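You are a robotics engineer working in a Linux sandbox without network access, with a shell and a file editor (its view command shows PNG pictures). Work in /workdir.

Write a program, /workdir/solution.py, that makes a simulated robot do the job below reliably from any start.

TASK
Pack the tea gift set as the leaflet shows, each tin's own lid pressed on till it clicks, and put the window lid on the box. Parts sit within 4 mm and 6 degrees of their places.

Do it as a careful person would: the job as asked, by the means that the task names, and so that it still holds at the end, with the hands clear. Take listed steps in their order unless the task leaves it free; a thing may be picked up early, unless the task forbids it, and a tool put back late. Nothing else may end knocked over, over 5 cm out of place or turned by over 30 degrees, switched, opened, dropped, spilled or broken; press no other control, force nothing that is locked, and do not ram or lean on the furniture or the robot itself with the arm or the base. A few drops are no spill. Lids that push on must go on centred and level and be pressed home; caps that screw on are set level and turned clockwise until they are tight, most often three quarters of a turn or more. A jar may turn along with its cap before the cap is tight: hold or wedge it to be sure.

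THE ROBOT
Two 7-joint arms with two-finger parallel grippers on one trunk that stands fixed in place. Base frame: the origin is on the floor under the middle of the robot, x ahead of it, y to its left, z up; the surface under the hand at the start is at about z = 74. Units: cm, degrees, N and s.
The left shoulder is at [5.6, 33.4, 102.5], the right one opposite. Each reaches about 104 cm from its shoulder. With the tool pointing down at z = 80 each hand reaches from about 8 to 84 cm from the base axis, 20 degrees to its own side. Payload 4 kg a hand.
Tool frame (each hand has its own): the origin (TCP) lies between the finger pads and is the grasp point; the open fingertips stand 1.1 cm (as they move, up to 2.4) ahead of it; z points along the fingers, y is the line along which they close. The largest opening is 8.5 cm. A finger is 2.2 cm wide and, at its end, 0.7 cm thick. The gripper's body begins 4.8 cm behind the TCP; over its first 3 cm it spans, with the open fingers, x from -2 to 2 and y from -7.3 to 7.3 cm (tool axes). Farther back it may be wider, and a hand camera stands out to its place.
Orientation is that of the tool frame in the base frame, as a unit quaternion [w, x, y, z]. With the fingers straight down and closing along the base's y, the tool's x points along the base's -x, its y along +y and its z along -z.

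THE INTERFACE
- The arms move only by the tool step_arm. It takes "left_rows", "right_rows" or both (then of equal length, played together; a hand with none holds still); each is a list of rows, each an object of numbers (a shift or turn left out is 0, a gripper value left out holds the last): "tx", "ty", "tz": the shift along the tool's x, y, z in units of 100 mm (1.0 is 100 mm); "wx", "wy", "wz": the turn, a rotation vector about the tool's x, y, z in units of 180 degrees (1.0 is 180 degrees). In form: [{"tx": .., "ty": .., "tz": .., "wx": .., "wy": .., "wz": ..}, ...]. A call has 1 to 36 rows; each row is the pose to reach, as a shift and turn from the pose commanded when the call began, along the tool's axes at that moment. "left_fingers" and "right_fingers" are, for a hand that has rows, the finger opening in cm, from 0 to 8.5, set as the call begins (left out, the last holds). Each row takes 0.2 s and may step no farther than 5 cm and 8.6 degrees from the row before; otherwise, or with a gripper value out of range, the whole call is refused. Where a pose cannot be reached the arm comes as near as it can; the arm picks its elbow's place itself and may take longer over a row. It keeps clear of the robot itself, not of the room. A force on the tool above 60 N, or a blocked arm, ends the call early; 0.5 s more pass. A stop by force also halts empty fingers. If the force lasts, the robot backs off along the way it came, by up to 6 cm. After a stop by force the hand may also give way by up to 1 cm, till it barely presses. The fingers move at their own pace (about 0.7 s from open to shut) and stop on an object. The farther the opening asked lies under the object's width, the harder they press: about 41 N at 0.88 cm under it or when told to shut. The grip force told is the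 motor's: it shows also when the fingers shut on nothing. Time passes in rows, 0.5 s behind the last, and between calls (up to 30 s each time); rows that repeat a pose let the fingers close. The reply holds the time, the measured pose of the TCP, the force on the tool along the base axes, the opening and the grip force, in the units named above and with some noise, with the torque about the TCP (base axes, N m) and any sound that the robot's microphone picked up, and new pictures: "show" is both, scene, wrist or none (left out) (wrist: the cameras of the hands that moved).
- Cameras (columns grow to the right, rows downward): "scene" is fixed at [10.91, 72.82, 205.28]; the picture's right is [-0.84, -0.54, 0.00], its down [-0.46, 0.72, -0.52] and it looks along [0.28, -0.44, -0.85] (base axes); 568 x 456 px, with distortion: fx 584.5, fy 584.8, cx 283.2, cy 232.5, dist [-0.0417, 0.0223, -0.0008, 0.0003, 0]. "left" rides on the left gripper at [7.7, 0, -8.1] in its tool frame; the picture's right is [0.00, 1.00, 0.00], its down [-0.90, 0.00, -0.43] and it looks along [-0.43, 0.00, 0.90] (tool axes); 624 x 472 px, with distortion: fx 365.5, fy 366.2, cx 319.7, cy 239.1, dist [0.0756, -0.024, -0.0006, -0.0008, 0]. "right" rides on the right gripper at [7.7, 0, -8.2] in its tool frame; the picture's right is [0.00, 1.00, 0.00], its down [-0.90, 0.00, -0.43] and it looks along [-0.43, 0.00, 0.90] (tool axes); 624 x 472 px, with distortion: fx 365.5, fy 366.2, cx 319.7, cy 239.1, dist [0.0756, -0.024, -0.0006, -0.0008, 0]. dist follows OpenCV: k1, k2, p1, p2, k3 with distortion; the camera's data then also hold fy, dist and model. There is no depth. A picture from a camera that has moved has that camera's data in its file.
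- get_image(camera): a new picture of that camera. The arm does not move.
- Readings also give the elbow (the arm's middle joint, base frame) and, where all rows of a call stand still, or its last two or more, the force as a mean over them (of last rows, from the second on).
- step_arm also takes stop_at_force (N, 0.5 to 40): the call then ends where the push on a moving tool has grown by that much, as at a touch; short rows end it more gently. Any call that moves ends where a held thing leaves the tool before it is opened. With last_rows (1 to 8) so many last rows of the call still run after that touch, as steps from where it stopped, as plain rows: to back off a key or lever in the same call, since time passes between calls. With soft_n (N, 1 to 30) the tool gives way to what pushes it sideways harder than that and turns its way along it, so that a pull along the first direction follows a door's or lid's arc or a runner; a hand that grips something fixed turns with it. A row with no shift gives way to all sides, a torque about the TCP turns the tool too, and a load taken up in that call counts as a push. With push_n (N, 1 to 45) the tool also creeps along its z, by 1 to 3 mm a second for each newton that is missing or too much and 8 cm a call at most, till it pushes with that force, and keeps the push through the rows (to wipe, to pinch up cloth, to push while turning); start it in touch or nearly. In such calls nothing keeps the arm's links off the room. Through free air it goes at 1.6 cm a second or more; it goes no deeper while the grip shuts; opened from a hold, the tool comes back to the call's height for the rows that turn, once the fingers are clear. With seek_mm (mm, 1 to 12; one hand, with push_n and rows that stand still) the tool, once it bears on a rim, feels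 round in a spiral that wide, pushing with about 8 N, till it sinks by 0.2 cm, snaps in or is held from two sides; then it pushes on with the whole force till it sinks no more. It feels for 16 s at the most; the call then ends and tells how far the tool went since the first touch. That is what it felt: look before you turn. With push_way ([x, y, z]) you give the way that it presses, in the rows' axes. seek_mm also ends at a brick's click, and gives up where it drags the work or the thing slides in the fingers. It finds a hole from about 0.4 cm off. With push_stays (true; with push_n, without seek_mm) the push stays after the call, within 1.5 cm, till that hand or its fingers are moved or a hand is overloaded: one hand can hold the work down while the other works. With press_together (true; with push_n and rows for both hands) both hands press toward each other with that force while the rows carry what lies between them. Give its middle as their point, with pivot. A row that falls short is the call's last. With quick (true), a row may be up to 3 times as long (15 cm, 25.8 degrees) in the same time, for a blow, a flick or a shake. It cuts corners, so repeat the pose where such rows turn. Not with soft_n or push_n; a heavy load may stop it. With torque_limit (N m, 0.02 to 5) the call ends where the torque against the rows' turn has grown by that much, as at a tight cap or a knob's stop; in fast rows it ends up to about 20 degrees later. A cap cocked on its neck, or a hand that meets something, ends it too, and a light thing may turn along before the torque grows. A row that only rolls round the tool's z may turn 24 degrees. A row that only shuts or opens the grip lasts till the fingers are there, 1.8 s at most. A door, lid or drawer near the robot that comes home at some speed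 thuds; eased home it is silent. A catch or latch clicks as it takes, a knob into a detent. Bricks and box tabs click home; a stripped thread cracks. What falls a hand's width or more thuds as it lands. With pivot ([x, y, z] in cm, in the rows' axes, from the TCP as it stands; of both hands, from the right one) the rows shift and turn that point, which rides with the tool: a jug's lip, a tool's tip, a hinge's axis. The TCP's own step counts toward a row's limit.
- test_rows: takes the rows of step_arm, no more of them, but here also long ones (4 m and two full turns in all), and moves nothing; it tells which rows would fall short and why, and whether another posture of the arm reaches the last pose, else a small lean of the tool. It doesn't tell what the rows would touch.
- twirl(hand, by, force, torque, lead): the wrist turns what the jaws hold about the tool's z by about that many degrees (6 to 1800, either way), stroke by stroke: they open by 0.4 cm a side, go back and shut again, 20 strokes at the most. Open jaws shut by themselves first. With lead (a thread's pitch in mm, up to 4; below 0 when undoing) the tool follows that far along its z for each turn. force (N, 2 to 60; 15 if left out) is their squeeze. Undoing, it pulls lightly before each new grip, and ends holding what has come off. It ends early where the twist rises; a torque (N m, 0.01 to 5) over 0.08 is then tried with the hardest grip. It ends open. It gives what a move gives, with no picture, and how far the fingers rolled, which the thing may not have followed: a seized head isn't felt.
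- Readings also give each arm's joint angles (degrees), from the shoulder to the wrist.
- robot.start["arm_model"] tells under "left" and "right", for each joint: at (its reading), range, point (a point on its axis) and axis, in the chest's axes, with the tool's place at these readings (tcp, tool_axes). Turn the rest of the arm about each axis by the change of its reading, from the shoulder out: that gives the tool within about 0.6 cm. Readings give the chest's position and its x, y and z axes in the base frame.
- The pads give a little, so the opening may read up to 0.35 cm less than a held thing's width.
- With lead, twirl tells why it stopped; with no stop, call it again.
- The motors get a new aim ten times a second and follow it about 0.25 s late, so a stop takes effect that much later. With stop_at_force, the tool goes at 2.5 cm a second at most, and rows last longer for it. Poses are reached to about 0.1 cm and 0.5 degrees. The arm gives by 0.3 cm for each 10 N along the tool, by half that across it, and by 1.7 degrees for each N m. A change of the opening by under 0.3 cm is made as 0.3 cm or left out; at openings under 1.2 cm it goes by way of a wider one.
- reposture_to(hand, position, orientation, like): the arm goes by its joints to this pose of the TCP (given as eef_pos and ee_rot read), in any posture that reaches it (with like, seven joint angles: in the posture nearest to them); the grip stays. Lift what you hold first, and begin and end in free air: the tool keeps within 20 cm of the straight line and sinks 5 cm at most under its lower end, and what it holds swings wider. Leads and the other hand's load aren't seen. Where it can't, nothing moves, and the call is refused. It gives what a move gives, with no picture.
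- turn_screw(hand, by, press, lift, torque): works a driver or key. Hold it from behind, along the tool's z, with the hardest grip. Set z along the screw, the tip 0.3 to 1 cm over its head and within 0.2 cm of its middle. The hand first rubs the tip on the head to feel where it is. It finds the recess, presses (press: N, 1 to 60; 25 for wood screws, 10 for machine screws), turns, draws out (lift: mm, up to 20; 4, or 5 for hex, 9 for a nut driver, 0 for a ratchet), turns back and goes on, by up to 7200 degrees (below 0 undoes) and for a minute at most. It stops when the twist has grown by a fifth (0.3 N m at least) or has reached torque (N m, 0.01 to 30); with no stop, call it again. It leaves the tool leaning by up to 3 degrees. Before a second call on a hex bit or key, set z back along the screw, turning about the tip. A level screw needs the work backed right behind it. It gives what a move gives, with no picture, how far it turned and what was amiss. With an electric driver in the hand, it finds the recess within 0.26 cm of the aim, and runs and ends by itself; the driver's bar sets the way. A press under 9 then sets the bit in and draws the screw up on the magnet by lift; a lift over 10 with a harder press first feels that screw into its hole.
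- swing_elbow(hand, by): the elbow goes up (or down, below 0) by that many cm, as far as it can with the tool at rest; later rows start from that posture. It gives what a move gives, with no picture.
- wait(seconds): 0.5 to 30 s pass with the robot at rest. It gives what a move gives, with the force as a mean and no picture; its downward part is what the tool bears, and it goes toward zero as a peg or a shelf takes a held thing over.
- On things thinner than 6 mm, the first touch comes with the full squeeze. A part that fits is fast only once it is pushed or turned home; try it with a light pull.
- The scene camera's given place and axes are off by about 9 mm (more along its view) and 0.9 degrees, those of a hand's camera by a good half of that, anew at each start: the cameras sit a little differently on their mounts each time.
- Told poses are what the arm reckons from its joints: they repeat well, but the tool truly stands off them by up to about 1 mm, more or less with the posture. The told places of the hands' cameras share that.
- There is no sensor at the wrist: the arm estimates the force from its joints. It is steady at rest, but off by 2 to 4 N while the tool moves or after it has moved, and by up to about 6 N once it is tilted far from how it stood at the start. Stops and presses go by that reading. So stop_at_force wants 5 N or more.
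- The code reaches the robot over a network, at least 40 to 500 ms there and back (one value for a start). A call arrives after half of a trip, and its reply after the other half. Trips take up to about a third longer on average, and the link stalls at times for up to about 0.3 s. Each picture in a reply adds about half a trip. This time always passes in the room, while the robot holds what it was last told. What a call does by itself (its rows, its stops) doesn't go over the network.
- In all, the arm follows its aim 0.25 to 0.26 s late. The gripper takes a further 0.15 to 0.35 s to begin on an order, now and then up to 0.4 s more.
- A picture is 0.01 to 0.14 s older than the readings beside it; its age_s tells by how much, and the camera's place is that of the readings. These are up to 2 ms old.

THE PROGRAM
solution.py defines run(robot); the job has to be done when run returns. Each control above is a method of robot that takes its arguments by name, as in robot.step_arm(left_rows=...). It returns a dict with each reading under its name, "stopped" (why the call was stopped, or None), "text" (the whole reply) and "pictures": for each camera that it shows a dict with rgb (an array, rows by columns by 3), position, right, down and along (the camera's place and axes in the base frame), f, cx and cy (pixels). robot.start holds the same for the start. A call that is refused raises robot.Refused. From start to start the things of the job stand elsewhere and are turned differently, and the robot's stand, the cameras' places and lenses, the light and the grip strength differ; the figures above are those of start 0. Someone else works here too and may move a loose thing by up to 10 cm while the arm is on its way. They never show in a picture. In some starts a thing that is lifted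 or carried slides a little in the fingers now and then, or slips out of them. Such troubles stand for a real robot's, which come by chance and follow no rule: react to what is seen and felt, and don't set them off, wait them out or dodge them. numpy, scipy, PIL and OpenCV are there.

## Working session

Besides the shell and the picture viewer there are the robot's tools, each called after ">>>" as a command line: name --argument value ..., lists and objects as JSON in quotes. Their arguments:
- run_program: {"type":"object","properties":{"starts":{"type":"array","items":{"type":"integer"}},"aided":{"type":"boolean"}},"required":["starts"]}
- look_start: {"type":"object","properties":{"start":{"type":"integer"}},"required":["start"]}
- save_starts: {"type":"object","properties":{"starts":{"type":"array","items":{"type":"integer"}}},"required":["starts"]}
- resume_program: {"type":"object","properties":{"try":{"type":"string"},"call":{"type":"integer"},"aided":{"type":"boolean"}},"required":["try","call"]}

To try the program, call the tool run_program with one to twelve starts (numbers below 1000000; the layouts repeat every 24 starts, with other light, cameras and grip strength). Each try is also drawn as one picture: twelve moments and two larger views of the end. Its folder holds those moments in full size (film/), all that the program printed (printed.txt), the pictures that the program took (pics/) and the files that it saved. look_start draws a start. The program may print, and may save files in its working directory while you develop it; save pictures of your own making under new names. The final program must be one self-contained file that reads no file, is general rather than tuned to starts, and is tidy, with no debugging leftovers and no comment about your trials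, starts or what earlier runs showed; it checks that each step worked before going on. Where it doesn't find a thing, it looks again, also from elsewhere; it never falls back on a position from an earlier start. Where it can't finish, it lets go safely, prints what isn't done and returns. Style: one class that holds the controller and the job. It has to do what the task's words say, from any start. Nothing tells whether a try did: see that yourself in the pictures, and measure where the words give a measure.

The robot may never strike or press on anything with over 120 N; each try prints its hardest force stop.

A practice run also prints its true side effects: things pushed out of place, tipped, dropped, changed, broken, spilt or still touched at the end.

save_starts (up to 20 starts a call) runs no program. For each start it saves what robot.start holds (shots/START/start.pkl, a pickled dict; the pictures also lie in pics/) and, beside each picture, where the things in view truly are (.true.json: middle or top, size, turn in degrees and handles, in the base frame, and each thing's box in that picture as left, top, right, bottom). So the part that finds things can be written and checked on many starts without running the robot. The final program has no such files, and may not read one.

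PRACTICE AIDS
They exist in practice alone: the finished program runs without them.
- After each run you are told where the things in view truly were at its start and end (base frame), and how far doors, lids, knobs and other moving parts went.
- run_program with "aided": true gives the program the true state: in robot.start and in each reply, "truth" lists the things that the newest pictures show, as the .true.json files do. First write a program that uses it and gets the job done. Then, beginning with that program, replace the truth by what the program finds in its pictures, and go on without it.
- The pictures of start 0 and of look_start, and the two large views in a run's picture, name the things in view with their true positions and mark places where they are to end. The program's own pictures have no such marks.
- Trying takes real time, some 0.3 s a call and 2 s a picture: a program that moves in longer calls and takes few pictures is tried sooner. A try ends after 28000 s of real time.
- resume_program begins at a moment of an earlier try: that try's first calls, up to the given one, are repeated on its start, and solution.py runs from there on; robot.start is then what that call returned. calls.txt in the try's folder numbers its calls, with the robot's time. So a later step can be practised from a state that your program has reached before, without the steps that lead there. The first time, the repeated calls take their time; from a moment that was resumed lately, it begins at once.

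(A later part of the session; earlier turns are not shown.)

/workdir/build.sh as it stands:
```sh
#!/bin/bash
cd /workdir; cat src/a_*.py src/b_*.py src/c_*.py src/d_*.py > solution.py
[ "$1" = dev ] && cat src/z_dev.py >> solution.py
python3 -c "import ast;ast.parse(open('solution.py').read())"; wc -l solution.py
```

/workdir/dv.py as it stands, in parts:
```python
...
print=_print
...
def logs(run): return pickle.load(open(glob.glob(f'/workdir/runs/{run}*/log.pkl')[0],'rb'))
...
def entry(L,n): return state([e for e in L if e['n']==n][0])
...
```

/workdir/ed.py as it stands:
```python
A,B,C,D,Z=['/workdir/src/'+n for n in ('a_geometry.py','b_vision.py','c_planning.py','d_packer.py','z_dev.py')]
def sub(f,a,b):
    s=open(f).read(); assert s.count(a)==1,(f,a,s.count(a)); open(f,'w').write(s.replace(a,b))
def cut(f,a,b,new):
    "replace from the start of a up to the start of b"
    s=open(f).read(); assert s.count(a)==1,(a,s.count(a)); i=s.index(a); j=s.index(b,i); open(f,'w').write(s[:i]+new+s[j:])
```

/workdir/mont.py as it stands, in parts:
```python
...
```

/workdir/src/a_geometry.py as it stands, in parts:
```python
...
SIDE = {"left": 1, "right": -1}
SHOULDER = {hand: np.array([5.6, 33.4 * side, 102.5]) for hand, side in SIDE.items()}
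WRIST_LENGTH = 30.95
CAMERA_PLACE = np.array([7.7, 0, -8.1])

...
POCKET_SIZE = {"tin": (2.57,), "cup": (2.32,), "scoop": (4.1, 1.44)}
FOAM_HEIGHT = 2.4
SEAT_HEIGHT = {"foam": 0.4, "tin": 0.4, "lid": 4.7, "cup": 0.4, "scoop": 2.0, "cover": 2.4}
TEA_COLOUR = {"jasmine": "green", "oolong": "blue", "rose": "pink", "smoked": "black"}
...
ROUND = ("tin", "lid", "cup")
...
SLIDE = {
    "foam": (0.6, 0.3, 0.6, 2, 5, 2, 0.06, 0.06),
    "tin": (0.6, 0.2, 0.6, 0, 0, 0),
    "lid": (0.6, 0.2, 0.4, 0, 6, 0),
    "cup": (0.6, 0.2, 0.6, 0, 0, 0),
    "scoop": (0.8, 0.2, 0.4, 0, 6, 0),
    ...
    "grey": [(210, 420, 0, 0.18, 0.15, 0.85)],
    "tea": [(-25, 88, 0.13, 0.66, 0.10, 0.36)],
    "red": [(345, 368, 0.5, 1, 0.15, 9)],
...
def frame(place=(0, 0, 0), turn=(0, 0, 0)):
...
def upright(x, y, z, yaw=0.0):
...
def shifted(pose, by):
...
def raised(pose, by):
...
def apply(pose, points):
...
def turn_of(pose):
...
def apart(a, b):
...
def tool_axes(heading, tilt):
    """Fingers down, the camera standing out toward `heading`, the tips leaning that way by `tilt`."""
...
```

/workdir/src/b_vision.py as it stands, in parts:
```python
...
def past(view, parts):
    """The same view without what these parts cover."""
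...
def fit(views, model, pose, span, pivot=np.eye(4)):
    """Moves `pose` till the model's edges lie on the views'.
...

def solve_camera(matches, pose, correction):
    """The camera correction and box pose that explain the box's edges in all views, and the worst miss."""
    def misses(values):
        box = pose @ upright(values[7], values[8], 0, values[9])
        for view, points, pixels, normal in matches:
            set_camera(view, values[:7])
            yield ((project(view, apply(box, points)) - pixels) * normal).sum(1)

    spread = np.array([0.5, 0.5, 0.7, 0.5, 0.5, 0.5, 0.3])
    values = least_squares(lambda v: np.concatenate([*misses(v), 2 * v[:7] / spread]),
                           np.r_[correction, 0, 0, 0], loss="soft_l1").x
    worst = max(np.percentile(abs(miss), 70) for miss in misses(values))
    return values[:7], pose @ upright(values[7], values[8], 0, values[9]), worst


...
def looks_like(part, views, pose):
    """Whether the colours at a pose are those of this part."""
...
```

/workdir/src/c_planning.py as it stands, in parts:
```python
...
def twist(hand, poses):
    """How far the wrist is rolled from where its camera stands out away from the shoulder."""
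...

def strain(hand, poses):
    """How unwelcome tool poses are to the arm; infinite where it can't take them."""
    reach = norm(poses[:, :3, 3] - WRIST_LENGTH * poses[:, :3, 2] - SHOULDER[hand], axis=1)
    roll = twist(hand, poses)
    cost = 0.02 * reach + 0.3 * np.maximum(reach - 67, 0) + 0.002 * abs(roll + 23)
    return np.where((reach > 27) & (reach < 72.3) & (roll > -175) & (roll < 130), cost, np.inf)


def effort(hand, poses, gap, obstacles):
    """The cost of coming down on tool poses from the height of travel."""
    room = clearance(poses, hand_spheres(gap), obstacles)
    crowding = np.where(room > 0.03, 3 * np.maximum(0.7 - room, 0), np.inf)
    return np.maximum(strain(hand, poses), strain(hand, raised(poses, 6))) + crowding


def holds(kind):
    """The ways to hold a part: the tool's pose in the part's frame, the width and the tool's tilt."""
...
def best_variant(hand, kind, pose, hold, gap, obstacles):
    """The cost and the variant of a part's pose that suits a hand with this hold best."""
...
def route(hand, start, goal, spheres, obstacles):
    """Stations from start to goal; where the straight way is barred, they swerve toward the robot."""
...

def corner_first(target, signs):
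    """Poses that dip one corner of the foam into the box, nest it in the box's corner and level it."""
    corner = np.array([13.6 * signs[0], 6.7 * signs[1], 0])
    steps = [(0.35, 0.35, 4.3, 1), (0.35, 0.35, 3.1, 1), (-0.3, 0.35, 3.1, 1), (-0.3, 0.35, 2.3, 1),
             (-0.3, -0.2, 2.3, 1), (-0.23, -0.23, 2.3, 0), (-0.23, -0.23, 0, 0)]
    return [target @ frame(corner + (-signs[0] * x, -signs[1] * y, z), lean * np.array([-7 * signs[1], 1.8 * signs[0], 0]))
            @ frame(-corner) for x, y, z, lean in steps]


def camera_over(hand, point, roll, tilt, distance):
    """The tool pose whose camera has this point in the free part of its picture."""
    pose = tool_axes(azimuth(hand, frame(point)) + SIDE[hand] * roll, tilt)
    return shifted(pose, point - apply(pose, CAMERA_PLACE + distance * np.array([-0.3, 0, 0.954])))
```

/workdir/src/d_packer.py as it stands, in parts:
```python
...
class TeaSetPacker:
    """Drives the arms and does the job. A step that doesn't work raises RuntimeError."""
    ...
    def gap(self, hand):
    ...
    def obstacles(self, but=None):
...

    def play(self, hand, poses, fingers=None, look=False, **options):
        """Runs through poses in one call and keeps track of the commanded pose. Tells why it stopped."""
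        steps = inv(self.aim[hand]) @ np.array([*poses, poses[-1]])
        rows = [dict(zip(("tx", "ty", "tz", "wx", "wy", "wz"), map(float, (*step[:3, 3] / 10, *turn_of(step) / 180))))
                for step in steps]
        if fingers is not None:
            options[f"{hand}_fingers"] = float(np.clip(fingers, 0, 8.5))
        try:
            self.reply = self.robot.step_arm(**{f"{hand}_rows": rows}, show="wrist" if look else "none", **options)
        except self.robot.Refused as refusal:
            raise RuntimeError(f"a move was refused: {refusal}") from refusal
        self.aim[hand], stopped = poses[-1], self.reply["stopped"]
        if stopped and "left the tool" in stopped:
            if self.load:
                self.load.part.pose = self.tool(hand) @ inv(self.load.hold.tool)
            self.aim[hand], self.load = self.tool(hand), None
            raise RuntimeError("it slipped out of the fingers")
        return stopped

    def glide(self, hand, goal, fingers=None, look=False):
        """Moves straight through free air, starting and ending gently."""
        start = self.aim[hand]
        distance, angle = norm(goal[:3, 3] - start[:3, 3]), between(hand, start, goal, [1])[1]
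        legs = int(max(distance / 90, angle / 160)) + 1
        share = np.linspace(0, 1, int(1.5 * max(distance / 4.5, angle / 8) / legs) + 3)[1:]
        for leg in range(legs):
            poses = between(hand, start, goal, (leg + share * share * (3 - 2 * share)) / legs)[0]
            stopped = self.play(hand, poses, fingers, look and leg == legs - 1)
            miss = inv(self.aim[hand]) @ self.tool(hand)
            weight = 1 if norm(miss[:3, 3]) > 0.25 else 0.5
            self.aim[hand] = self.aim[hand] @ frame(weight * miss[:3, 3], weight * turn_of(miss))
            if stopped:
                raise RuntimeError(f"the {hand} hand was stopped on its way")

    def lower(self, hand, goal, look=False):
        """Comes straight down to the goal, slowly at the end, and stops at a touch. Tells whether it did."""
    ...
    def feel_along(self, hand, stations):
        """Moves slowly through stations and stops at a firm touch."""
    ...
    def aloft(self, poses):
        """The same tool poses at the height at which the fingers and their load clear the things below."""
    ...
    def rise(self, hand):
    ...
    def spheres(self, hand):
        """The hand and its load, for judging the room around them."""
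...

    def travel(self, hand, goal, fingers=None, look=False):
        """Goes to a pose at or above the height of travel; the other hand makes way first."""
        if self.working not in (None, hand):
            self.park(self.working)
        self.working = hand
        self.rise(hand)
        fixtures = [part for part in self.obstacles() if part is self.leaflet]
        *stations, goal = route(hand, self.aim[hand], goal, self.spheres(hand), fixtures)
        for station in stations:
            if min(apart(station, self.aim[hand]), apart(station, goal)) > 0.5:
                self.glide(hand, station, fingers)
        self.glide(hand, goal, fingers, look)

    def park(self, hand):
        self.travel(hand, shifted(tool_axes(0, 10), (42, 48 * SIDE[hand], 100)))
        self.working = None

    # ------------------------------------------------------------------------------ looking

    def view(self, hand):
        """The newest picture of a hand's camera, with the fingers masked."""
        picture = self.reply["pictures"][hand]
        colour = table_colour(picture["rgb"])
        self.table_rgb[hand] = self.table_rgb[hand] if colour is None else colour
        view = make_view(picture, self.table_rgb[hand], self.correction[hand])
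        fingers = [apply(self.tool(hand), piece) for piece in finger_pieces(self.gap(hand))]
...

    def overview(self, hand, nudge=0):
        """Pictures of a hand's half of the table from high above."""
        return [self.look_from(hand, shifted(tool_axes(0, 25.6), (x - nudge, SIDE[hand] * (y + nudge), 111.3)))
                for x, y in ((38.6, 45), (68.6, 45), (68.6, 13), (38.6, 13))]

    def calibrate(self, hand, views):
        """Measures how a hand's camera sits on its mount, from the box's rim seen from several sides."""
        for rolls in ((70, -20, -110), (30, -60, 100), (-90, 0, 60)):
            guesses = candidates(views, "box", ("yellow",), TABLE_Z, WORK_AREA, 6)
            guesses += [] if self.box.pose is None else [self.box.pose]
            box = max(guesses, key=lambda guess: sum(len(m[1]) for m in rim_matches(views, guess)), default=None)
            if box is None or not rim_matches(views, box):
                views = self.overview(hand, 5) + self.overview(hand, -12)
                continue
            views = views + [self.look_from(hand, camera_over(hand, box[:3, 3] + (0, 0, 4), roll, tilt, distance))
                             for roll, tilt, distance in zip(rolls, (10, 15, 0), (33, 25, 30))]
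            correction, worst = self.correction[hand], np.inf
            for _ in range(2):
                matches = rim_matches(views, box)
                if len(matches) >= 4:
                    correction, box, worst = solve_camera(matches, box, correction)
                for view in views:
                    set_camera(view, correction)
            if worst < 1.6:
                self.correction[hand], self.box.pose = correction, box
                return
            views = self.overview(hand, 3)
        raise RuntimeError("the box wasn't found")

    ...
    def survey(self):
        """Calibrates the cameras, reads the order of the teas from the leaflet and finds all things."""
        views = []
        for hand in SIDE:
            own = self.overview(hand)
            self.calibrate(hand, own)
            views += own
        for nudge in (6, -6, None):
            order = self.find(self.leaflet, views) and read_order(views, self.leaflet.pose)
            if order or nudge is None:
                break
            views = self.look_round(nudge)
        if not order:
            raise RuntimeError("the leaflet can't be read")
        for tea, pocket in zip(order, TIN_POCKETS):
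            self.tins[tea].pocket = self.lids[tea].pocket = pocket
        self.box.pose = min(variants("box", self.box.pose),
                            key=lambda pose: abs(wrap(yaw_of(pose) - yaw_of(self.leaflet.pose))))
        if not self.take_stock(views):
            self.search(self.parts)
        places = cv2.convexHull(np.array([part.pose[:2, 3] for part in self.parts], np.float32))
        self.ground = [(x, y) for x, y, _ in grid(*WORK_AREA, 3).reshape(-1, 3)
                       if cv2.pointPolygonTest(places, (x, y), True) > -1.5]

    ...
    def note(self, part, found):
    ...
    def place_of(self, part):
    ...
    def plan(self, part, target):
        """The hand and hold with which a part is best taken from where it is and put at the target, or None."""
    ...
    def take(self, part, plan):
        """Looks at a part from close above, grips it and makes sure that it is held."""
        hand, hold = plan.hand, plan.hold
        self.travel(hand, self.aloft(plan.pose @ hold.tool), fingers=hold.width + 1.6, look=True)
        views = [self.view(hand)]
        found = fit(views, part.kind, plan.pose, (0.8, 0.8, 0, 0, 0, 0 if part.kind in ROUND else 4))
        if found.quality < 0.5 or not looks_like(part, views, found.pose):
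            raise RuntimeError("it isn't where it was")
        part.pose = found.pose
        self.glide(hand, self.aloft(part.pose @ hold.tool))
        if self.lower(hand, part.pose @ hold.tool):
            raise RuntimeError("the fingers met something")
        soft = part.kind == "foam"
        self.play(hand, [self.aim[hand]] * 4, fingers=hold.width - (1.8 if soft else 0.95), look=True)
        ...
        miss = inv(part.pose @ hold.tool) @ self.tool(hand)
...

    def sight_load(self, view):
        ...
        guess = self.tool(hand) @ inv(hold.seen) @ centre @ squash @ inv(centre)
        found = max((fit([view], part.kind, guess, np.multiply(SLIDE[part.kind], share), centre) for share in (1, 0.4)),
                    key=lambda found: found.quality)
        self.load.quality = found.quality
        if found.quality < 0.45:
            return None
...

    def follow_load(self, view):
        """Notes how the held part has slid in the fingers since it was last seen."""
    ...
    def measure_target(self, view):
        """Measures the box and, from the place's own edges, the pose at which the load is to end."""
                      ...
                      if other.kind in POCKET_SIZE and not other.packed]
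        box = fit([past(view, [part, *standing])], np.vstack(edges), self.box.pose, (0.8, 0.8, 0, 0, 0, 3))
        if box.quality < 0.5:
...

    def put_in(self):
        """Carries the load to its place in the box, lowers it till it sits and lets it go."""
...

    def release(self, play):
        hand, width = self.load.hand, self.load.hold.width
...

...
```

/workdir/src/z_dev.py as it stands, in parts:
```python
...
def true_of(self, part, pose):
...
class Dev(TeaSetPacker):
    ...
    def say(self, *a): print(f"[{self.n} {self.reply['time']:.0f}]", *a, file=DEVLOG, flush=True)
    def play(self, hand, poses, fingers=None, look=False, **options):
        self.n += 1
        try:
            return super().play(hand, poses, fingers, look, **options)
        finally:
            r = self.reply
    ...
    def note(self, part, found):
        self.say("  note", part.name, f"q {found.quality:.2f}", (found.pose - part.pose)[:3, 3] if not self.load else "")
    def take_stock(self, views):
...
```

```bash
cd /workdir && cat > x1.py <<'E'
def exp(self):
    hand='left'; hold=self.load.hold; part=self.foam
    home=self.aim[hand]
    def tr(tag):
        t={q['name']:q for q in self.reply['truth']}
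        self.say(tag,[(t[k]['centre'],t[k]['yaw'],t[k]['tilt']) for k in ('tea set box','foam insert') if k in t],'F',self.reply['left_ft_force'],'T',self.reply['left_ft_torque'])
    def step(f,tag):
        self.play(hand,[f@hold.tool],look=True); tr(f'{tag} want {apply(f,(0,0,1.2))}')
    def measure():
        self.rise(hand); self.glide(hand,home,look=True)
        view=self.view(hand); self.follow_load(view)
        t=[q for q in self.reply['truth'] if q['name']=='tea set box'][0]
        self.box.pose=upright(*t['centre'][:2],74,t['yaw'])
        return self.measure_target(view)
    def at(target,x,y,z,lx,ly):
        corner=np.array([-13.6,-6.7,0])
        return target@frame(corner+(x,y,z),(lx,ly,0))@frame(-corner)
    def begin(f):
        self.glide(hand,self.aloft(f@hold.tool)); self.glide(hand,raised(f,1.5)@hold.tool); self.glide(hand,f@hold.tool)
    target=measure()
    begin(at(target,0,0.4,3.0,5,0)); tr('A in')
    for y in (0.2,0.1,0,-0.1,-0.2,-0.3,-0.4,-0.5): step(at(target,0,y,3.0,5,0),f'A {y}')
    target=measure()
    begin(at(target,0.4,0,3.0,0,-2.5)); tr('B in')
    for x in (0.1,0,-0.1,-0.2,-0.3,-0.4,-0.5,-0.6): step(at(target,x,0,3.0,0,-2.5),f'B {x}')
    for x,y in ((0,0.25),(0,-0.18),(0.3,0),(-0.2,0),(0,0)):
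        target=measure()
        f=at(target,x,y,3.9,0,0); self.glide(hand,self.aloft(f@hold.tool)); self.glide(hand,f@hold.tool)
        for z in (3.5,3.2,2.9,2.6):
            step(at(target,x,y,z,0,0),f'C {x} {y} {z}')
E
python3 resume.py 016_start102 26 x1.py
```

```text
1302 solution.py
```

>>> resume_program --try "016_start102" --call 26 --aided true

```text
start 102: the program ran to its end; ended at 201 s after 65 calls; force stops 0; side effects: tea insert is still touched; picture: runs/019_start102/film.png
truly, at the start (base frame, cm): tea set box middle [59.4, -3.2, 76.0], turned -90.0 degrees; foam insert middle [69.4, 41.4, 75.2], turned 26.0 degrees; jasmine tea tin middle [74.6, -11.7, 76.6], turned -148.0 degrees; oolong tea tin middle [42.8, 28.8, 76.6], turned 121.0 degrees; rose tea tin middle [43.0, -32.0, 76.6], turned 12.0 degrees; smoked tea tin middle [70.0, 18.8, 76.6], turned 71.0 degrees; tasting cup middle [37.9, 12.3, 75.9], turned 124.0 degrees; tasting cup middle [63.0, -23.2, 75.9], turned 42.0 degrees; tasting cup middle [73.7, 1.8, 75.9], turned -115.0 degrees; bamboo scoop middle [42.8, -11.9, 74.9], turned -157.0 degrees; window lid middle [62.6, -50.6, 77.2], turned 2.0 degrees; jasmine tin lid middle [61.5, 19.3, 74.6], turned -118.0 degrees; oolong tin lid middle [53.9, -24.5, 74.6], turned 99.0 degrees; rose tin lid middle [74.2, 10.8, 74.6], turned -168.0 degrees; smoked tin lid middle [66.8, -33.7, 74.6], turned 51.0 degrees
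truly, at the end (base frame, cm): tea set box middle [58.7, -3.0, 76.0], turned -87.0 degrees; foam insert middle [58.9, -3.1, 79.0], turned -87.0 degrees; jasmine tea tin middle [74.6, -11.7, 76.6], turned -148.0 degrees; oolong tea tin middle [42.8, 28.8, 76.6], turned 121.0 degrees; rose tea tin middle [43.0, -32.0, 76.6], turned 12.0 degrees; tasting cup middle [37.9, 12.3, 75.9], turned 124.0 degrees; tasting cup middle [63.0, -23.2, 75.9], turned 42.0 degrees; tasting cup middle [73.7, 1.8, 75.9], turned -115.0 degrees; bamboo scoop middle [42.8, -11.9, 74.9], turned -157.0 degrees; window lid middle [62.6, -50.6, 77.2], turned 2.0 degrees; oolong tin lid middle [53.9, -24.5, 74.6], turned 99.0 degrees; rose tin lid middle [74.2, 10.8, 74.6], turned -168.0 degrees; smoked tin lid middle [66.8, -33.7, 74.6], turned 51.0 degrees; leaflet middle [90.2, -0.5, 87.3], turned -90.0 degrees
```

```bash
cd /workdir && grep -v " left at" $(ls -d runs/* | tail -1)/dev.txt | cut -c1-200
```

```text
[27 117]   load q 0.99 moved [-0.1   0.01  0.06] [-0.2 -0.  -0.2] | fit [0.05 0.09 0.  ] dyaw 0.4 tilt 0.3/1 | before [ 0.03 -0.01 -0.06] dyaw 0.6 tilt 0.2/1 gap 5.72
[27 117]   target box-true [-0.03  0.03  0.  ] dyaw -0.1 tilt 0.0/0 | local [0. 0.] | local-true 
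[30 122] A in [([59.4, -3.2, 76.0], -90.0, 0), ([59.7, -3.3, 79.1], -90.0, 5)] F [0.7, 0.2, 0.4] T [-0.14, 0.12, -0.08]
[31 123] A 0.2 want [59.44 -3.17 79.18] [([59.4, -3.2, 76.0], -90.0, 0), ([59.4, -3.2, 79.2], -90.0, 5)] F [0.1, 0.2, -0.2] T [-0.19, 0.16, -0.11]
[32 124] A 0.1 want [59.34 -3.17 79.18] [([59.4, -3.2, 76.0], -90.0, 0), ([59.3, -3.3, 79.2], -90.0, 5)] F [0.0, 1.0, -1.2] T [-0.32, 0.19, -0.11]
[33 125] A 0 want [59.24 -3.17 79.18] [([58.7, -2.9, 76.0], -88.0, 0), ([59.2, -3.2, 79.2], -90.0, 5)] F [-1.4, 0.0, -1.5] T [-0.16, 0.03, -0.07]
[34 126] A -0.1 want [59.14 -3.17 79.18] [([58.7, -2.9, 76.0], -88.0, 0), ([59.1, -3.2, 79.2], -90.0, 5)] F [-1.7, 0.2, -1.8] T [-0.23, 0.0, -0.06]
[35 127] A -0.2 want [59.04 -3.17 79.18] [([58.7, -2.9, 76.0], -88.0, 0), ([59.0, -3.2, 79.2], -90.0, 5)] F [-1.7, -0.2, -1.9] T [-0.08, 0.01, -0.19]
[36 128] A -0.3 want [58.94 -3.17 79.18] [([58.7, -2.9, 76.0], -88.0, 0), ([59.0, -3.3, 79.1], -90.0, 5)] F [-1.7, -0.2, -1.9] T [-0.04, 0.02, -0.16]
[37 129] A -0.4 want [58.84 -3.17 79.18] [([58.7, -3.0, 76.0], -88.0, 0), ([58.9, -3.3, 79.1], -90.0, 5)] F [-1.5, 0.5, -2.4] T [-0.24, 0.02, -0.11]
[38 130] A -0.5 want [58.74 -3.17 79.18] [([58.7, -3.0, 76.0], -88.0, 0), ([58.8, -3.3, 79.2], -90.0, 5)] F [-1.8, 0.3, -2.6] T [-0.1, -0.08, -0.06]
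[40 134]   load q 0.99 moved [ 0.02 -0.   -0.06] [-0.3 -0.2 -0.1] | fit [ 0.02  0.07 -0.01] dyaw 0.2 tilt 0.4/1 | before [0.01 0.09 0.05] dyaw 0.3 tilt 0.2/1 gap 5.72
[40 134]   target box-true [0.09 0.07 0.  ] dyaw -0.2 tilt 0.0/0 | local [0. 0.] | local-true 
[43 138] B in [([58.6, -3.0, 76.0], -88.0, 0), ([58.7, -3.3, 79.2], -88.0, 3)] F [0.0, -1.0, -0.1] T [0.13, 0.15, -0.09]
[44 139] B 0.1 want [58.69 -2.97 79.19] [([58.6, -3.0, 76.0], -88.0, 0), ([58.7, -3.1, 79.2], -88.0, 3)] F [-0.7, -0.9, -0.6] T [0.13, 0.12, -0.1]
[45 140] B 0 want [58.69 -2.87 79.19] [([58.6, -3.0, 76.0], -88.0, 0), ([58.7, -3.0, 79.2], -88.0, 3)] F [-0.8, -0.8, -0.8] T [0.0, 0.09, -0.08]
[46 141] B -0.1 want [58.68 -2.77 79.19] [([58.6, -3.0, 76.0], -88.0, 0), ([58.7, -2.8, 79.3], -88.0, 3)] F [-0.9, -1.1, -1.6] T [0.05, 0.05, -0.06]
[47 142] B -0.2 want [58.68 -2.67 79.19] [([58.6, -3.0, 76.0], -88.0, 0), ([58.7, -2.8, 79.2], -88.0, 3)] F [-0.8, -1.1, -1.6] T [0.02, 0.08, -0.01]
[48 143] B -0.3 want [58.68 -2.57 79.19] [([58.6, -3.0, 76.0], -88.0, 0), ([58.7, -2.6, 79.3], -88.0, 3)] F [-0.2, -1.3, -1.5] T [0.18, 0.16, -0.04]
[49 144] B -0.4 want [58.67 -2.47 79.19] [([58.6, -3.0, 76.0], -88.0, 0), ([58.7, -2.5, 79.2], -88.0, 3)] F [-0.1, -1.1, -1.3] T [0.08, 0.15, 0.07]
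[50 145] B -0.5 want [58.67 -2.37 79.19] [([58.6, -3.0, 76.0], -88.0, 0), ([58.6, -2.4, 79.2], -88.0, 3)] F [0.4, -0.6, -1.5] T [0.05, 0.29, -0.13]
[51 146] B -0.6 want [58.67 -2.27 79.19] [([58.6, -3.0, 76.0], -88.0, 0), ([58.7, -2.3, 79.2], -88.0, 3)] F [0.1, -0.6, -1.5] T [-0.03, 0.22, -0.09]
[53 150]   load q 0.99 moved [0.01 0.03 0.03] [-0.1 -0.1  0. ] | fit [ 0.07  0.05 -0.04] dyaw -0.3 tilt 0.7/1 | before [ 0.04  0.06 -0.07] dyaw -0.3 tilt 0.6/1 gap 5.68
[53 150]   target box-true [0.08 0.05 0.  ] dyaw -0.2 tilt 0.0/0 | local [0. 0.] | local-true 
[56 154] C 0 0.25 3.5 want [58.93 -2.94 79.1 ] [([58.6, -3.0, 76.0], -88.0, 0), ([59.0, -3.0, 79.2], -88.0, 1)] F [-0.9, -0.5, 0.9] T [0.02, -0.06, -0.08]
[57 155] C 0 0.25 3.2 want [58.93 -2.94 78.8 ] [([58.6, -3.0, 76.0], -88.0, 0), ([59.0, -3.1, 79.1], -88.0, 1)] F [-0.9, 0.1, 6.2] T [0.69, -0.29, 0.13]
[58 156] C 0 0.25 2.9 want [58.93 -2.94 78.5 ] [([58.6, -3.0, 76.0], -88.0, 0), ([59.0, -3.1, 79.0], -88.0, 2)] F [-1.4, 0.8, 8.0] T [0.4, -0.44, 0.0]
[59 157] C 0 0.25 2.6 want [58.93 -2.94 78.2 ] [([58.6, -3.0, 76.0], -88.0, 0), ([59.0, -3.1, 78.9], -88.0, 3)] F [-1.0, 0.8, 8.4] T [-0.44, -0.43, -0.19]
[61 161]   load q 0.98 moved [-0.01  0.07 -0.01] [ 1.6 -0.3 -0.3] | fit [ 0.07  0.08 -0.04] dyaw 0.3 tilt 1.2/2 | before [ 0.03  0.07 -0.02] dyaw 0.5 tilt 0.6/2 gap 5.72
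[61 161]   target box-true [0.08 0.04 0.  ] dyaw -0.1 tilt 0.0/0 | local [0. 0.] | local-true 
[64 165] C 0 -0.18 3.5 want [58.5  -2.97 79.1 ] [([58.6, -3.0, 76.0], -88.0, 0), ([58.4, -3.0, 79.2], -88.0, 1)] F [0.9, -0.1, 2.8] T [0.65, 0.57, -0.29]
[65 166] C 0 -0.18 3.2 want [58.5  -2.97 78.8 ] [([58.6, -3.0, 76.0], -88.0, 0), ([58.5, -3.0, 79.1], -88.0, 1)] F [1.2, -0.8, 3.6] T [0.09, 0.37, 0.01]
[66 167] C 0 -0.18 2.9 want [58.5  -2.97 78.5 ] [([58.6, -3.0, 76.0], -88.0, 0), ([58.5, -3.0, 79.0], -88.0, 2)] F [1.9, 0.0, 7.7] T [0.2, 0.64, -0.16]
[67 168] C 0 -0.18 2.6 want [58.5  -2.97 78.2 ] [([58.6, -3.0, 76.0], -88.0, 0), ([58.5, -3.0, 78.8], -88.0, 4)] F [2.4, -0.4, 9.4] T [0.72, 0.69, -0.09]
[69 172]   load q 0.89 moved [-0.02 -0.15  0.02] [-3.  -0.9 -0. ] | fit [0.03 0.17 0.  ] dyaw 0.2 tilt 2.3/3 | before [ 0.11  0.13 -0.01] dyaw 0.3 tilt 1.2/3 gap 5.61
[69 172]   target box-true [0.04 0.07 0.  ] dyaw -0.1 tilt 0.0/0 | local [0. 0.] | local-true 
[72 176] C 0.3 0 3.5 want [58.65 -3.23 79.1 ] [([58.6, -3.0, 76.0], -88.0, 0), ([58.7, -3.4, 79.1], -88.0, 1)] F [-2.2, 0.5, -0.6] T [-0.06, -0.03, 0.1]
[73 177] C 0.3 0 3.2 want [58.65 -3.23 78.8 ] [([58.8, -3.0, 76.0], -87.0, 0), ([58.7, -3.4, 78.8], -88.0, 2)] F [-2.0, 0.0, -0.8] T [-0.06, -0.2, 0.06]
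[74 178] C 0.3 0 2.9 want [58.65 -3.23 78.5 ] [([58.7, -3.0, 76.0], -87.0, 0), ([58.6, -3.4, 78.4], -88.0, 2)] F [-1.8, 0.2, -0.5] T [0.05, -0.14, 0.0]
[75 179] C 0.3 0 2.6 want [58.65 -3.23 78.2 ] [([58.7, -3.0, 76.0], -87.0, 0), ([58.7, -3.4, 78.2], -88.0, 2)] F [-0.5, 0.5, -0.6] T [-0.07, 0.1, -0.01]
[77 182]   load q 0.99 moved [ 0.07 -0.05 -0.04] [-1.1 -0.4 -0.3] | fit [ 0.01  0.11 -0.07] dyaw -0.2 tilt 3.5/4 | before [ 0.04  0.17 -0.03] dyaw 0.1 tilt 2.3/4 gap 5.57
[77 182]   target box-true [-0.02  0.05  0.  ] dyaw -0.3 tilt 0.0/0 | local [0. 0.] | local-true 
[80 187] C -0.2 0 3.5 want [58.67 -2.75 79.1 ] [([58.7, -3.0, 76.0], -87.0, 0), ([58.7, -2.9, 79.1], -87.0, 1)] F [-2.1, -1.6, 1.1] T [0.18, -0.16, -0.08]
[81 188] C -0.2 0 3.2 want [58.67 -2.75 78.8 ] [([58.7, -3.0, 76.0], -87.0, 0), ([58.7, -2.9, 78.7], -87.0, 1)] F [-1.7, -1.3, 2.4] T [0.25, -0.1, -0.09]
[82 189] C -0.2 0 2.9 want [58.67 -2.75 78.5 ] [([58.7, -3.0, 76.0], -87.0, 0), ([58.7, -2.9, 78.5], -87.0, 1)] F [-2.1, -0.9, 2.1] T [0.12, -0.22, -0.01]
[83 190] C -0.2 0 2.6 want [58.67 -2.75 78.2 ] [([58.7, -3.0, 76.0], -87.0, 0), ([58.7, -2.9, 78.1], -87.0, 1)] F [-1.6, -1.7, 2.3] T [0.32, -0.12, 0.01]
[85 193]   load q 1.00 moved [ 0.01  0.   -0.  ] [-0.2 -0.1  0.2] | fit [0.05 0.04 0.  ] dyaw -0.6 tilt 3.6/4 | before [0.04 0.05 0.  ] dyaw -0.7 tilt 3.4/4 gap 5.61
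[85 193]   target box-true [-0.02  0.03  0.  ] dyaw -0.3 tilt 0.0/0 | local [0. 0.] | local-true 
[88 198] C 0 0 3.5 want [58.68 -2.97 79.1 ] [([58.7, -3.0, 76.0], -87.0, 0), ([58.8, -3.0, 79.2], -87.0, 1)] F [-0.2, -2.2, 0.2] T [0.3, -0.01, -0.07]
[89 199] C 0 0 3.2 want [58.68 -2.97 78.8 ] [([58.7, -3.0, 76.0], -87.0, 0), ([58.8, -3.0, 79.1], -87.0, 1)] F [-1.2, -1.1, 4.5] T [0.35, -0.2, 0.05]
[90 200] C 0 0 2.9 want [58.68 -2.97 78.5 ] [([58.7, -3.0, 76.0], -87.0, 0), ([58.8, -3.1, 79.1], -87.0, 2)] F [-2.0, -1.5, 7.2] T [0.52, -0.28, 0.08]
[91 201] C 0 0 2.6 want [58.68 -2.97 78.2 ] [([58.7, -3.0, 76.0], -87.0, 0), ([58.9, -3.1, 79.0], -87.0, 2)] F [-3.5, -1.4, 11.3] T [0.84, -0.62, 0.11]
```

```bash
cd /workdir
cat > e1.py <<'E'
from ed import *
sub(A,'"tea": [(-25, 88, 0.13, 0.66, 0.10, 0.36)],','"tea": [(-25, 88, 0.13, 0.8, 0.10, 0.36)],')
sub(A,'''WRIST_LENGTH = 30.95
''','''UPPER_ARM, FOREARM, WRIST_LENGTH = 42.0, 31.4, 30.95
EASY_POSTURE = [-20.0, 30.0, -5.0, 85.0, 0.0, 65.0, 10.0]
''')
sub(A,'FOAM_HEIGHT = 2.4\n','FOAM_HEIGHT, RIM_HEIGHT = 2.4, 4.0\n')
cut(C,'def strain(hand, poses):','def effort(','''def strain(hand, poses):
    """How unwelcome tool poses are to the arm; infinite where it can't take them."""
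    wrist = poses[:, :3, 3] - WRIST_LENGTH * poses[:, :3, 2] - SHOULDER[hand]
    reach, roll = norm(wrist, axis=1), twist(hand, poses)
    # With the elbow on top, neither the upper arm should stand upright nor the wrist be straight.
    along = (UPPER_ARM ** 2 - FOREARM ** 2 + reach ** 2) / (2 * reach)
    rise = np.arcsin(wrist[:, 2] / reach) + np.arccos(np.clip(along / UPPER_ARM, -1, 1))
    level = wrist[:, :2] / norm(wrist[:, :2], axis=1, keepdims=True)
    forearm = wrist - UPPER_ARM * np.c_[level * np.cos(rise)[:, None], np.sin(rise)]
    bend = np.degrees(np.arccos((forearm * poses[:, :3, 2]).sum(1) / norm(forearm, axis=1)))
    cost = (0.02 * reach + 0.3 * np.maximum(reach - 67, 0) + 0.002 * abs(roll + 23)
            + 0.2 * np.maximum(np.degrees(rise) - 72, 0) + 0.2 * np.maximum(22 - bend, 0))
    return np.where((reach > 27) & (reach < 72.3) & (roll > -175) & (roll < 130), cost, np.inf)


''')
cut(C,'def corner_first(','def camera_over(','''def end_first(target, end, above):
    """The foam's pose with one end (1 or -1) dipped to this height above its seat, so that its sides enter like scissors."""
    return target @ frame((13.42 * end, 0, above), (0, 6 * end, 0)) @ frame((-13.6 * end, 0, 0))


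''')
sub(B,'''def solve_camera(''','''def fit_widely(views, model, pose, span, pivot=np.eye(4)):
    """The best of a fit close to the pose and of fits farther out."""
    fits = [fit(views, model, pose, np.multiply(span, share), pivot) for share in (0.4, 1, 2)]
    return max(zip(fits, (0.04, 0.02, 0)), key=lambda pair: pair[0].quality + pair[1])[0]


def solve_camera(''')
sub(D,'''        found = max((fit([view], part.kind, guess, np.multiply(SLIDE[part.kind], share), centre) for share in (1, 0.4)),
                    key=lambda found: found.quality)
''','''        found = fit_widely([view], part.kind, guess, SLIDE[part.kind], centre)
''')
sub(D,'box = fit([past(view, [part, *standing])]','box = fit_widely([past(view, [part, *standing])]')
sub(D,'''        found = fit(views, part.kind, plan.pose, (0.8, 0.8, 0, 0, 0, 0 if part.kind in ROUND else 4))
        if found.quality < 0.5 or not looks_like(part, views, found.pose):
''','''        found = fit(views, part.kind, plan.pose, (0.8, 0.8, 0, 0, 0, 0 if part.kind in ROUND else 4))
        self.note(part, found)
        if found.quality < (0.5 if looks_like(part, views, found.pose) else 0.75):
''')
cut(D,'        try:\n            self.reply = self.robot.step_arm','        self.aim[hand], stopped =','''        self.call(self.robot.step_arm, **{f"{hand}_rows": rows}, show="wrist" if look else "none", **options)
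''')
sub(D,'''    def play(self, hand,''','''    def call(self, control, **arguments):
        try:
            self.reply = control(**arguments)
        except self.robot.Refused as refusal:
            raise RuntimeError(f"a move was refused: {refusal}") from refusal

    def play(self, hand,''')
sub(D,'''            if stopped:
                raise RuntimeError(f"the {hand} hand was stopped on its way")
''','''            if stopped or norm(miss[:3, 3]) > 1.2 or norm(turn_of(miss)) > 5:
                raise RuntimeError(f"the {hand} hand didn't get where it was sent")

    def swing(self, hand, goal):
        """Takes an empty hand to a pose high above the table by its joints, into an easy posture."""
        x, y, z, w = map(float, Rotation.from_matrix(goal[:3, :3]).as_quat())
        try:
            self.call(self.robot.reposture_to, hand=hand, position=goal[:3, 3].tolist(), orientation=[w, x, y, z],
                      like=EASY_POSTURE)
            self.aim[hand] = self.tool(hand)
        except RuntimeError:
            self.glide(hand, goal)
''')
cut(D,'    def travel(self','    # ------------------------------------------------------------------------------ looking','''    def use(self, hand):
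        """Has the other hand make way."""
        if self.working not in (None, hand):
            self.park(self.working)
        self.working = hand

    def travel(self, hand, goal, fingers=None, look=False):
        """Goes to a pose at or above the height of travel."""
        self.use(hand)
        self.rise(hand)
        fixtures = [part for part in self.obstacles() if part is self.leaflet]
        *stations, goal = route(hand, self.aim[hand], goal, self.spheres(hand), fixtures)
        for station in stations:
            if min(apart(station, self.aim[hand]), apart(station, goal)) > 0.5:
                self.glide(hand, station, fingers)
        self.glide(hand, goal, fingers, look)

    def park(self, hand):
        """Takes a hand out of the way and unwinds its arm."""
        try:
            self.travel(hand, parked(hand))
        except RuntimeError:
            self.glide(hand, raised(self.aim[hand], 8))
        if np.abs(np.subtract(self.reply[f"{hand}_joint angles"], EASY_POSTURE)).max() > 35:
            self.swing(hand, parked(hand))
        self.working = None

''')
sub(C,'def camera_over(','''def parked(hand):
    return shifted(tool_axes(0, 0), (48, 52 * SIDE[hand], 98))


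def camera_over(''')
cut(D,'    def overview(self','    def calibrate(','''    def overview(self, hand, nudge=0):
        """Pictures of a hand's half of the table from high above."""
        self.use(hand)
        if self.aim[hand][2, 3] < 95:
            self.travel(hand, parked(hand))
        views = []
        for x, y in ((38.6, 45), (38.6, 13), (68.6, 45), (68.6, 13)):
            self.swing(hand, shifted(tool_axes(0, 25.6), (x - nudge, SIDE[hand] * (y + nudge), 111.3)))
            self.play(hand, [self.aim[hand]] * (1 if self.gap(hand) > 8.3 else 5), fingers=8.5, look=True)
            views.append(self.view(hand))
        return views

''')
sub(D,'''        views = []
        for hand in SIDE:
            own =''','''        views = []
        self.swing("right", parked("right"))
        for hand in SIDE:
            own =''')
cut(D,'    def put_in(self):','    def release(','''    def dip_foam(self, target):
        """Slides the foam into the box, one end first. Tells how far to its side it has to go instead, or 0."""
        hand, hold = self.load.hand, self.load.hold
        end, rim = np.sign(hold.tool[0, 0]), RIM_HEIGHT - SEAT_HEIGHT["foam"]
        over = end_first(target, end, rim + 0.5) @ hold.tool
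        for pose in (self.aloft(over), raised(over, 0.5), over):
            self.glide(hand, pose)
        self.play(hand, [raised(over, -drop) for drop in (0.3, 0.6, 0.8, 1, 1.1, 1.1)], look=True)
        if not self.follow_load(self.view(hand)):
            raise RuntimeError("it doesn't sit well in the fingers")
        left, right = apply(inv(target) @ self.foam.pose, [(13.6 * end, 6.7, 0), (13.6 * end, -6.7, 0)])[:, 2]
        self.note(self.foam, Record(quality=left, pose=right))
        if max(left, right) > rim - 0.25:
            return 0.1 * np.sign(right - left)
        self.feel_along(hand, [pose @ hold.tool for pose in (
            end_first(target, end, 1.8), end_first(target, end, 0.5), raised(target, 0.5))])
        return 0

    def put_in(self):
        """Carries the load to its place in the box, lowers it till it sits and lets it go."""
        part, hand, hold = self.load.part, self.load.hand, self.load.hold
        gripped, tool = self.view(hand), self.tool(hand)
        target = best_variant(hand, part.kind, self.place_of(part), hold, hold.width + 0.5, self.obstacles(part))[1]
        turn = inv(self.place_of(part)) @ target
        vantage = self.vantage(target @ hold.tool, gripped, tool)
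        for nudge in (0, 0, 0, 0, 0) if part is self.foam else (0, 0.12, -0.12):
            self.travel(hand, vantage, look=True)
            view = self.view(hand)
            if not self.follow_load(view):
                raise RuntimeError("it doesn't sit well in the fingers")
            target = self.measure_target(view) @ turn
            goal = shifted(target @ hold.tool, nudge * np.cross((target @ hold.tool)[:3, 1], (0, 0, -1)))
            if part is self.foam:
                aside = self.dip_foam(target)
                if aside:
                    turn = turn @ frame((0, aside, 0))
                    continue
                goal = target @ hold.tool
            else:
                self.glide(hand, self.aloft(goal))
            self.lower(hand, raised(goal, -0.35), look=True)
            self.follow_load(self.view(hand))
            if part.pose[2, 3] - target[2, 3] < 0.3:
                self.release(0.5)
                part.pose = target
                return
        raise RuntimeError("it doesn't go into its place")

''')
sub(Z,'''        self.say("  note", part.name, f"q {found.quality:.2f}", (found.pose - part.pose)[:3, 3] if not self.load else "")''','''        if np.ndim(found.pose) == 0: return self.say("  dip", f"{found.quality:.2f} {found.pose:.2f}", "T", self.reply[self.load.hand + "_ft_torque"], self.reply[self.load.hand + "_ft_force"])
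        self.say("  note", part.name, f"q {found.quality:.2f}", (found.pose - part.pose)[:3, 3] if not self.load else "")
    def call(self, control, **arguments):
        self.n += 1
        super().call(control, **arguments)
        if "position" in arguments:
            h = arguments["hand"]; e = self.tool(h)[:3, 3] - arguments["position"]
            if norm(e) > 0.2 or self.reply["stopped"] or abs(self.reply[h + "_joint angles"][0]) > 60: self.say("  swing", h, e, self.reply[h + "_joint angles"], self.reply["stopped"])''')
sub(Z,'''        self.n += 1
        try:
            return super().play''','''        try:
            return super().play''')
E
python3 e1.py; cat > t10.py <<'E'
from dv import *
TeaSetPacker.note=lambda s,p,f: print('  note',p.name,round(f.quality,2))
L=logs('016_start102')
for n in (26,32,69,107,113,148):
    s,v=entry(L,n); s.follow_load(v); s.measure_target(v); print(n,true_of(s,s.box,s.box.pose))
for h in SIDE: print(strain(h,np.array([parked(h)]+[shifted(tool_axes(0, 25.6), (x, SIDE[h] * y, 111.3)) for x,y in ((38.6, 45), (38.6, 13), (68.6, 45), (68.6, 13))])))
E
python3 t10.py; python3 t6.py
```

```text
26 [-0.02  0.01  0.  ] dyaw -0.1 tilt 0.0/0
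32 [-0.    0.01  0.  ] dyaw -0.6 tilt 0.0/0
69 [0.   0.08 0.  ] dyaw 0.2 tilt 0.0/0
107 [0.01 0.   0.  ] dyaw 0.1 tilt 0.0/0
113 [0.07 0.06 0.  ] dyaw 0.1 tilt 0.0/0
148 [0.04 0.05 0.  ] dyaw 0.0 tilt 0.0/0
[1.07 6.75 5.36 1.28 1.38]
[1.07 6.75 5.36 1.28 1.38]
0 fo:l21/4 ti:r35/4 ti:l14/3 ti:r0/3 ti:l7/4 li:l0/3 li:l0/4 li:l7/4 li:r14/5 cu:l7/4 cu:l0/3 cu:l21/5 sc:r0/4 co:r0/3 2
1 fo:l21/4 ti:r28/4 ti:l0/2 ti:r21/4 ti:l7/4 li:l0/4 li:r7/4 li:l35/5 li:l14/5 cu:l0/4 cu:l0/3 cu:r0/4 sc:r0/4 co:r0/3 2
2 fo:l21/3 ti:r21/4 ti:l0/3 ti:r0/2 ti:l0/3 li:l14/4 li:r7/4 li:l0/4 li:r35/5 cu:l0/4 cu:r0/4 cu:r7/4 sc:r0/4 co:r0/2 2
3 fo:l21/3 ti:r0/3 ti:l0/2 ti:r21/3 ti:l0/3 li:l21/5 li:r0/3 li:l0/4 li:r0/3 cu:l0/4 cu:l0/3 cu:r7/4 sc:r0/4 co:r0/2 2
4 fo:l21/4 ti:r21/4 ti:l7/3 ti:r7/3 ti:l21/4 li:l7/4 li:r7/4 li:l7/4 li:r0/4 cu:l0/4 cu:r0/3 cu:l7/4 sc:r0/4 co:r0/3 2
5 fo:l21/3 ti:l0/3 ti:l0/2 ti:r0/3 ti:l7/3 li:l0/3 li:l14/4 li:l7/4 li:l7/4 cu:l0/3 cu:l0/3 cu:r7/4 sc:r0/4 co:r0/2 2
6 fo:l21/4 ti:r21/4 ti:l0/2 ti:r0/2 ti:l28/4 li:l0/4 li:r7/4 li:l14/5 li:r0/4 cu:l0/4 cu:r0/4 cu:l21/5 sc:r0/4 co:r0/3 2
7 fo:l28/4 ti:r28/4 ti:l7/4 ti:r21/4 ti:r0/3 li:l0/4 li:r7/4 li:l14/5 li:r21/5 cu:l0/4 cu:l0/3 cu:l0/4 sc:r0/4 co:r0/3 2
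8 fo:l21/4 ti:l7/3 ti:l7/3 ti:r14/3 ti:l21/4 li:l7/4 li:l7/4 li:l7/4 li:r7/4 cu:l0/4 cu:r14/4 cu:l21/4 sc:r7/4 co:r14/4 2
9 **foam[80.8 36.8]->[64.3 -1. ] ti:r28/4 ti:l7/3 ti:r7/3 ti:l28/4 li:l7/4 li:l7/4 li:l14/4 li:r0/4 cu:l0/4 cu:r21/5 cu:l28/5 sc:r0/4 co:r7/3 2
10 fo:l21/4 ti:r28/4 ti:l0/2 ti:r7/3 ti:l28/4 li:l28/5 li:r7/4 li:r0/4 li:r0/4 cu:l0/4 cu:l14/5 cu:l7/4 sc:r0/4 co:r0/3 2
11 fo:l21/4 ti:r7/4 ti:l14/4 ti:r0/2 ti:l28/4 li:l21/5 li:r0/4 li:l0/4 li:r14/5 cu:l14/5 cu:l7/4 cu:r7/4 sc:r7/4 co:r7/3 2
12 fo:l21/4 ti:r0/3 ti:l7/3 ti:r0/2 ti:l7/4 li:l0/4 li:r14/4 li:l0/4 li:r7/4 cu:l7/4 cu:r0/3 cu:r7/4 sc:r0/3 co:r0/3 2
13 fo:l21/4 ti:r14/4 ti:r14/3 ti:r7/3 ti:l7/4 li:l0/3 li:r7/4 li:r0/4 li:r0/4 cu:l0/4 cu:r0/3 cu:l0/4 sc:r0/3 co:r0/3 2
14 fo:l21/4 ti:r28/4 ti:l7/3 ti:r7/3 ti:l28/4 li:l7/4 li:r7/4 li:r28/5 li:r21/5 cu:l0/4 cu:l0/3 cu:r0/4 sc:r0/4 co:r7/3 2
15 fo:l21/4 ti:r7/4 ti:l0/3 ti:r14/3 ti:r0/3 li:r0/4 li:r0/3 li:l0/4 li:r0/4 cu:l0/4 cu:r0/3 cu:l28/5 sc:r0/3 co:r0/2 2
16 fo:l21/3 ti:r7/4 ti:l14/4 ti:r35/4 ti:l0/3 li:l0/4 li:r0/3 li:l21/5 li:r0/4 cu:l0/4 cu:r0/3 cu:l21/5 sc:r0/4 co:r21/4 2
17 fo:l21/4 ti:r21/4 ti:r14/3 ti:r0/2 ti:r35/4 li:l0/3 li:r0/4 li:l7/4 li:r0/3 cu:l14/5 cu:l14/4 sc:r0/4 co:r0/2 2
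18 fo:l21/3 ti:l28/4 ti:l0/3 ti:r14/3 ti:l7/3 li:l14/4 li:l7/4 li:l0/4 li:r0/4 cu:l0/4 cu:l0/3 cu:l14/4 sc:r0/4 co:r7/3 2
19 fo:l21/4 ti:r28/4 ti:l0/2 ti:r7/3 ti:l21/4 li:l0/4 li:r14/4 li:l0/4 li:r0/4 cu:l0/4 cu:l0/3 cu:r0/4 sc:r0/3 co:r7/3 2
20 fo:l21/4 ti:r7/3 ti:r14/3 ti:r0/3 ti:l7/4 li:l0/4 li:l21/5 li:l35/5 li:r0/4 cu:r14/4 cu:l0/3 cu:l7/4 sc:r0/4 co:r28/4 2
21 fo:l21/4 ti:r28/4 ti:l14/3 ti:r0/3 ti:l0/3 li:l7/4 li:r0/4 li:l14/4 li:r14/4 cu:l0/4 cu:l0/3 cu:l21/5 sc:r0/4 co:r21/4 2
22 fo:l21/3 ti:r7/4 ti:l0/2 ti:r35/4 ti:l7/3 li:l0/4 li:r7/4 li:l7/4 li:r0/3 cu:l0/4 cu:l0/3 cu:r0/3 sc:r0/3 co:r0/2 2
23 fo:l21/3 ti:r7/3 ti:l0/3 ti:r0/2 ti:r35/4 li:l14/5 li:r0/4 li:l7/4 li:r28/7 cu:l0/4 cu:r0/3 cu:r0/4 sc:r0/4 co:r21/4 2
```

```bash
cd /workdir && python3 - <<'E'
from ed import *
sub(D,'''        self.swing("right", parked("right"))
        for hand in SIDE:
''','''        for hand in SIDE:
            self.swing(hand, parked(hand))
        for hand in SIDE:
''')
sub(D,'if self.aim[hand][2, 3] < 95:','if self.aim[hand][2, 3] < 96:')
E
./build.sh dev
```

```text
1372 solution.py
```

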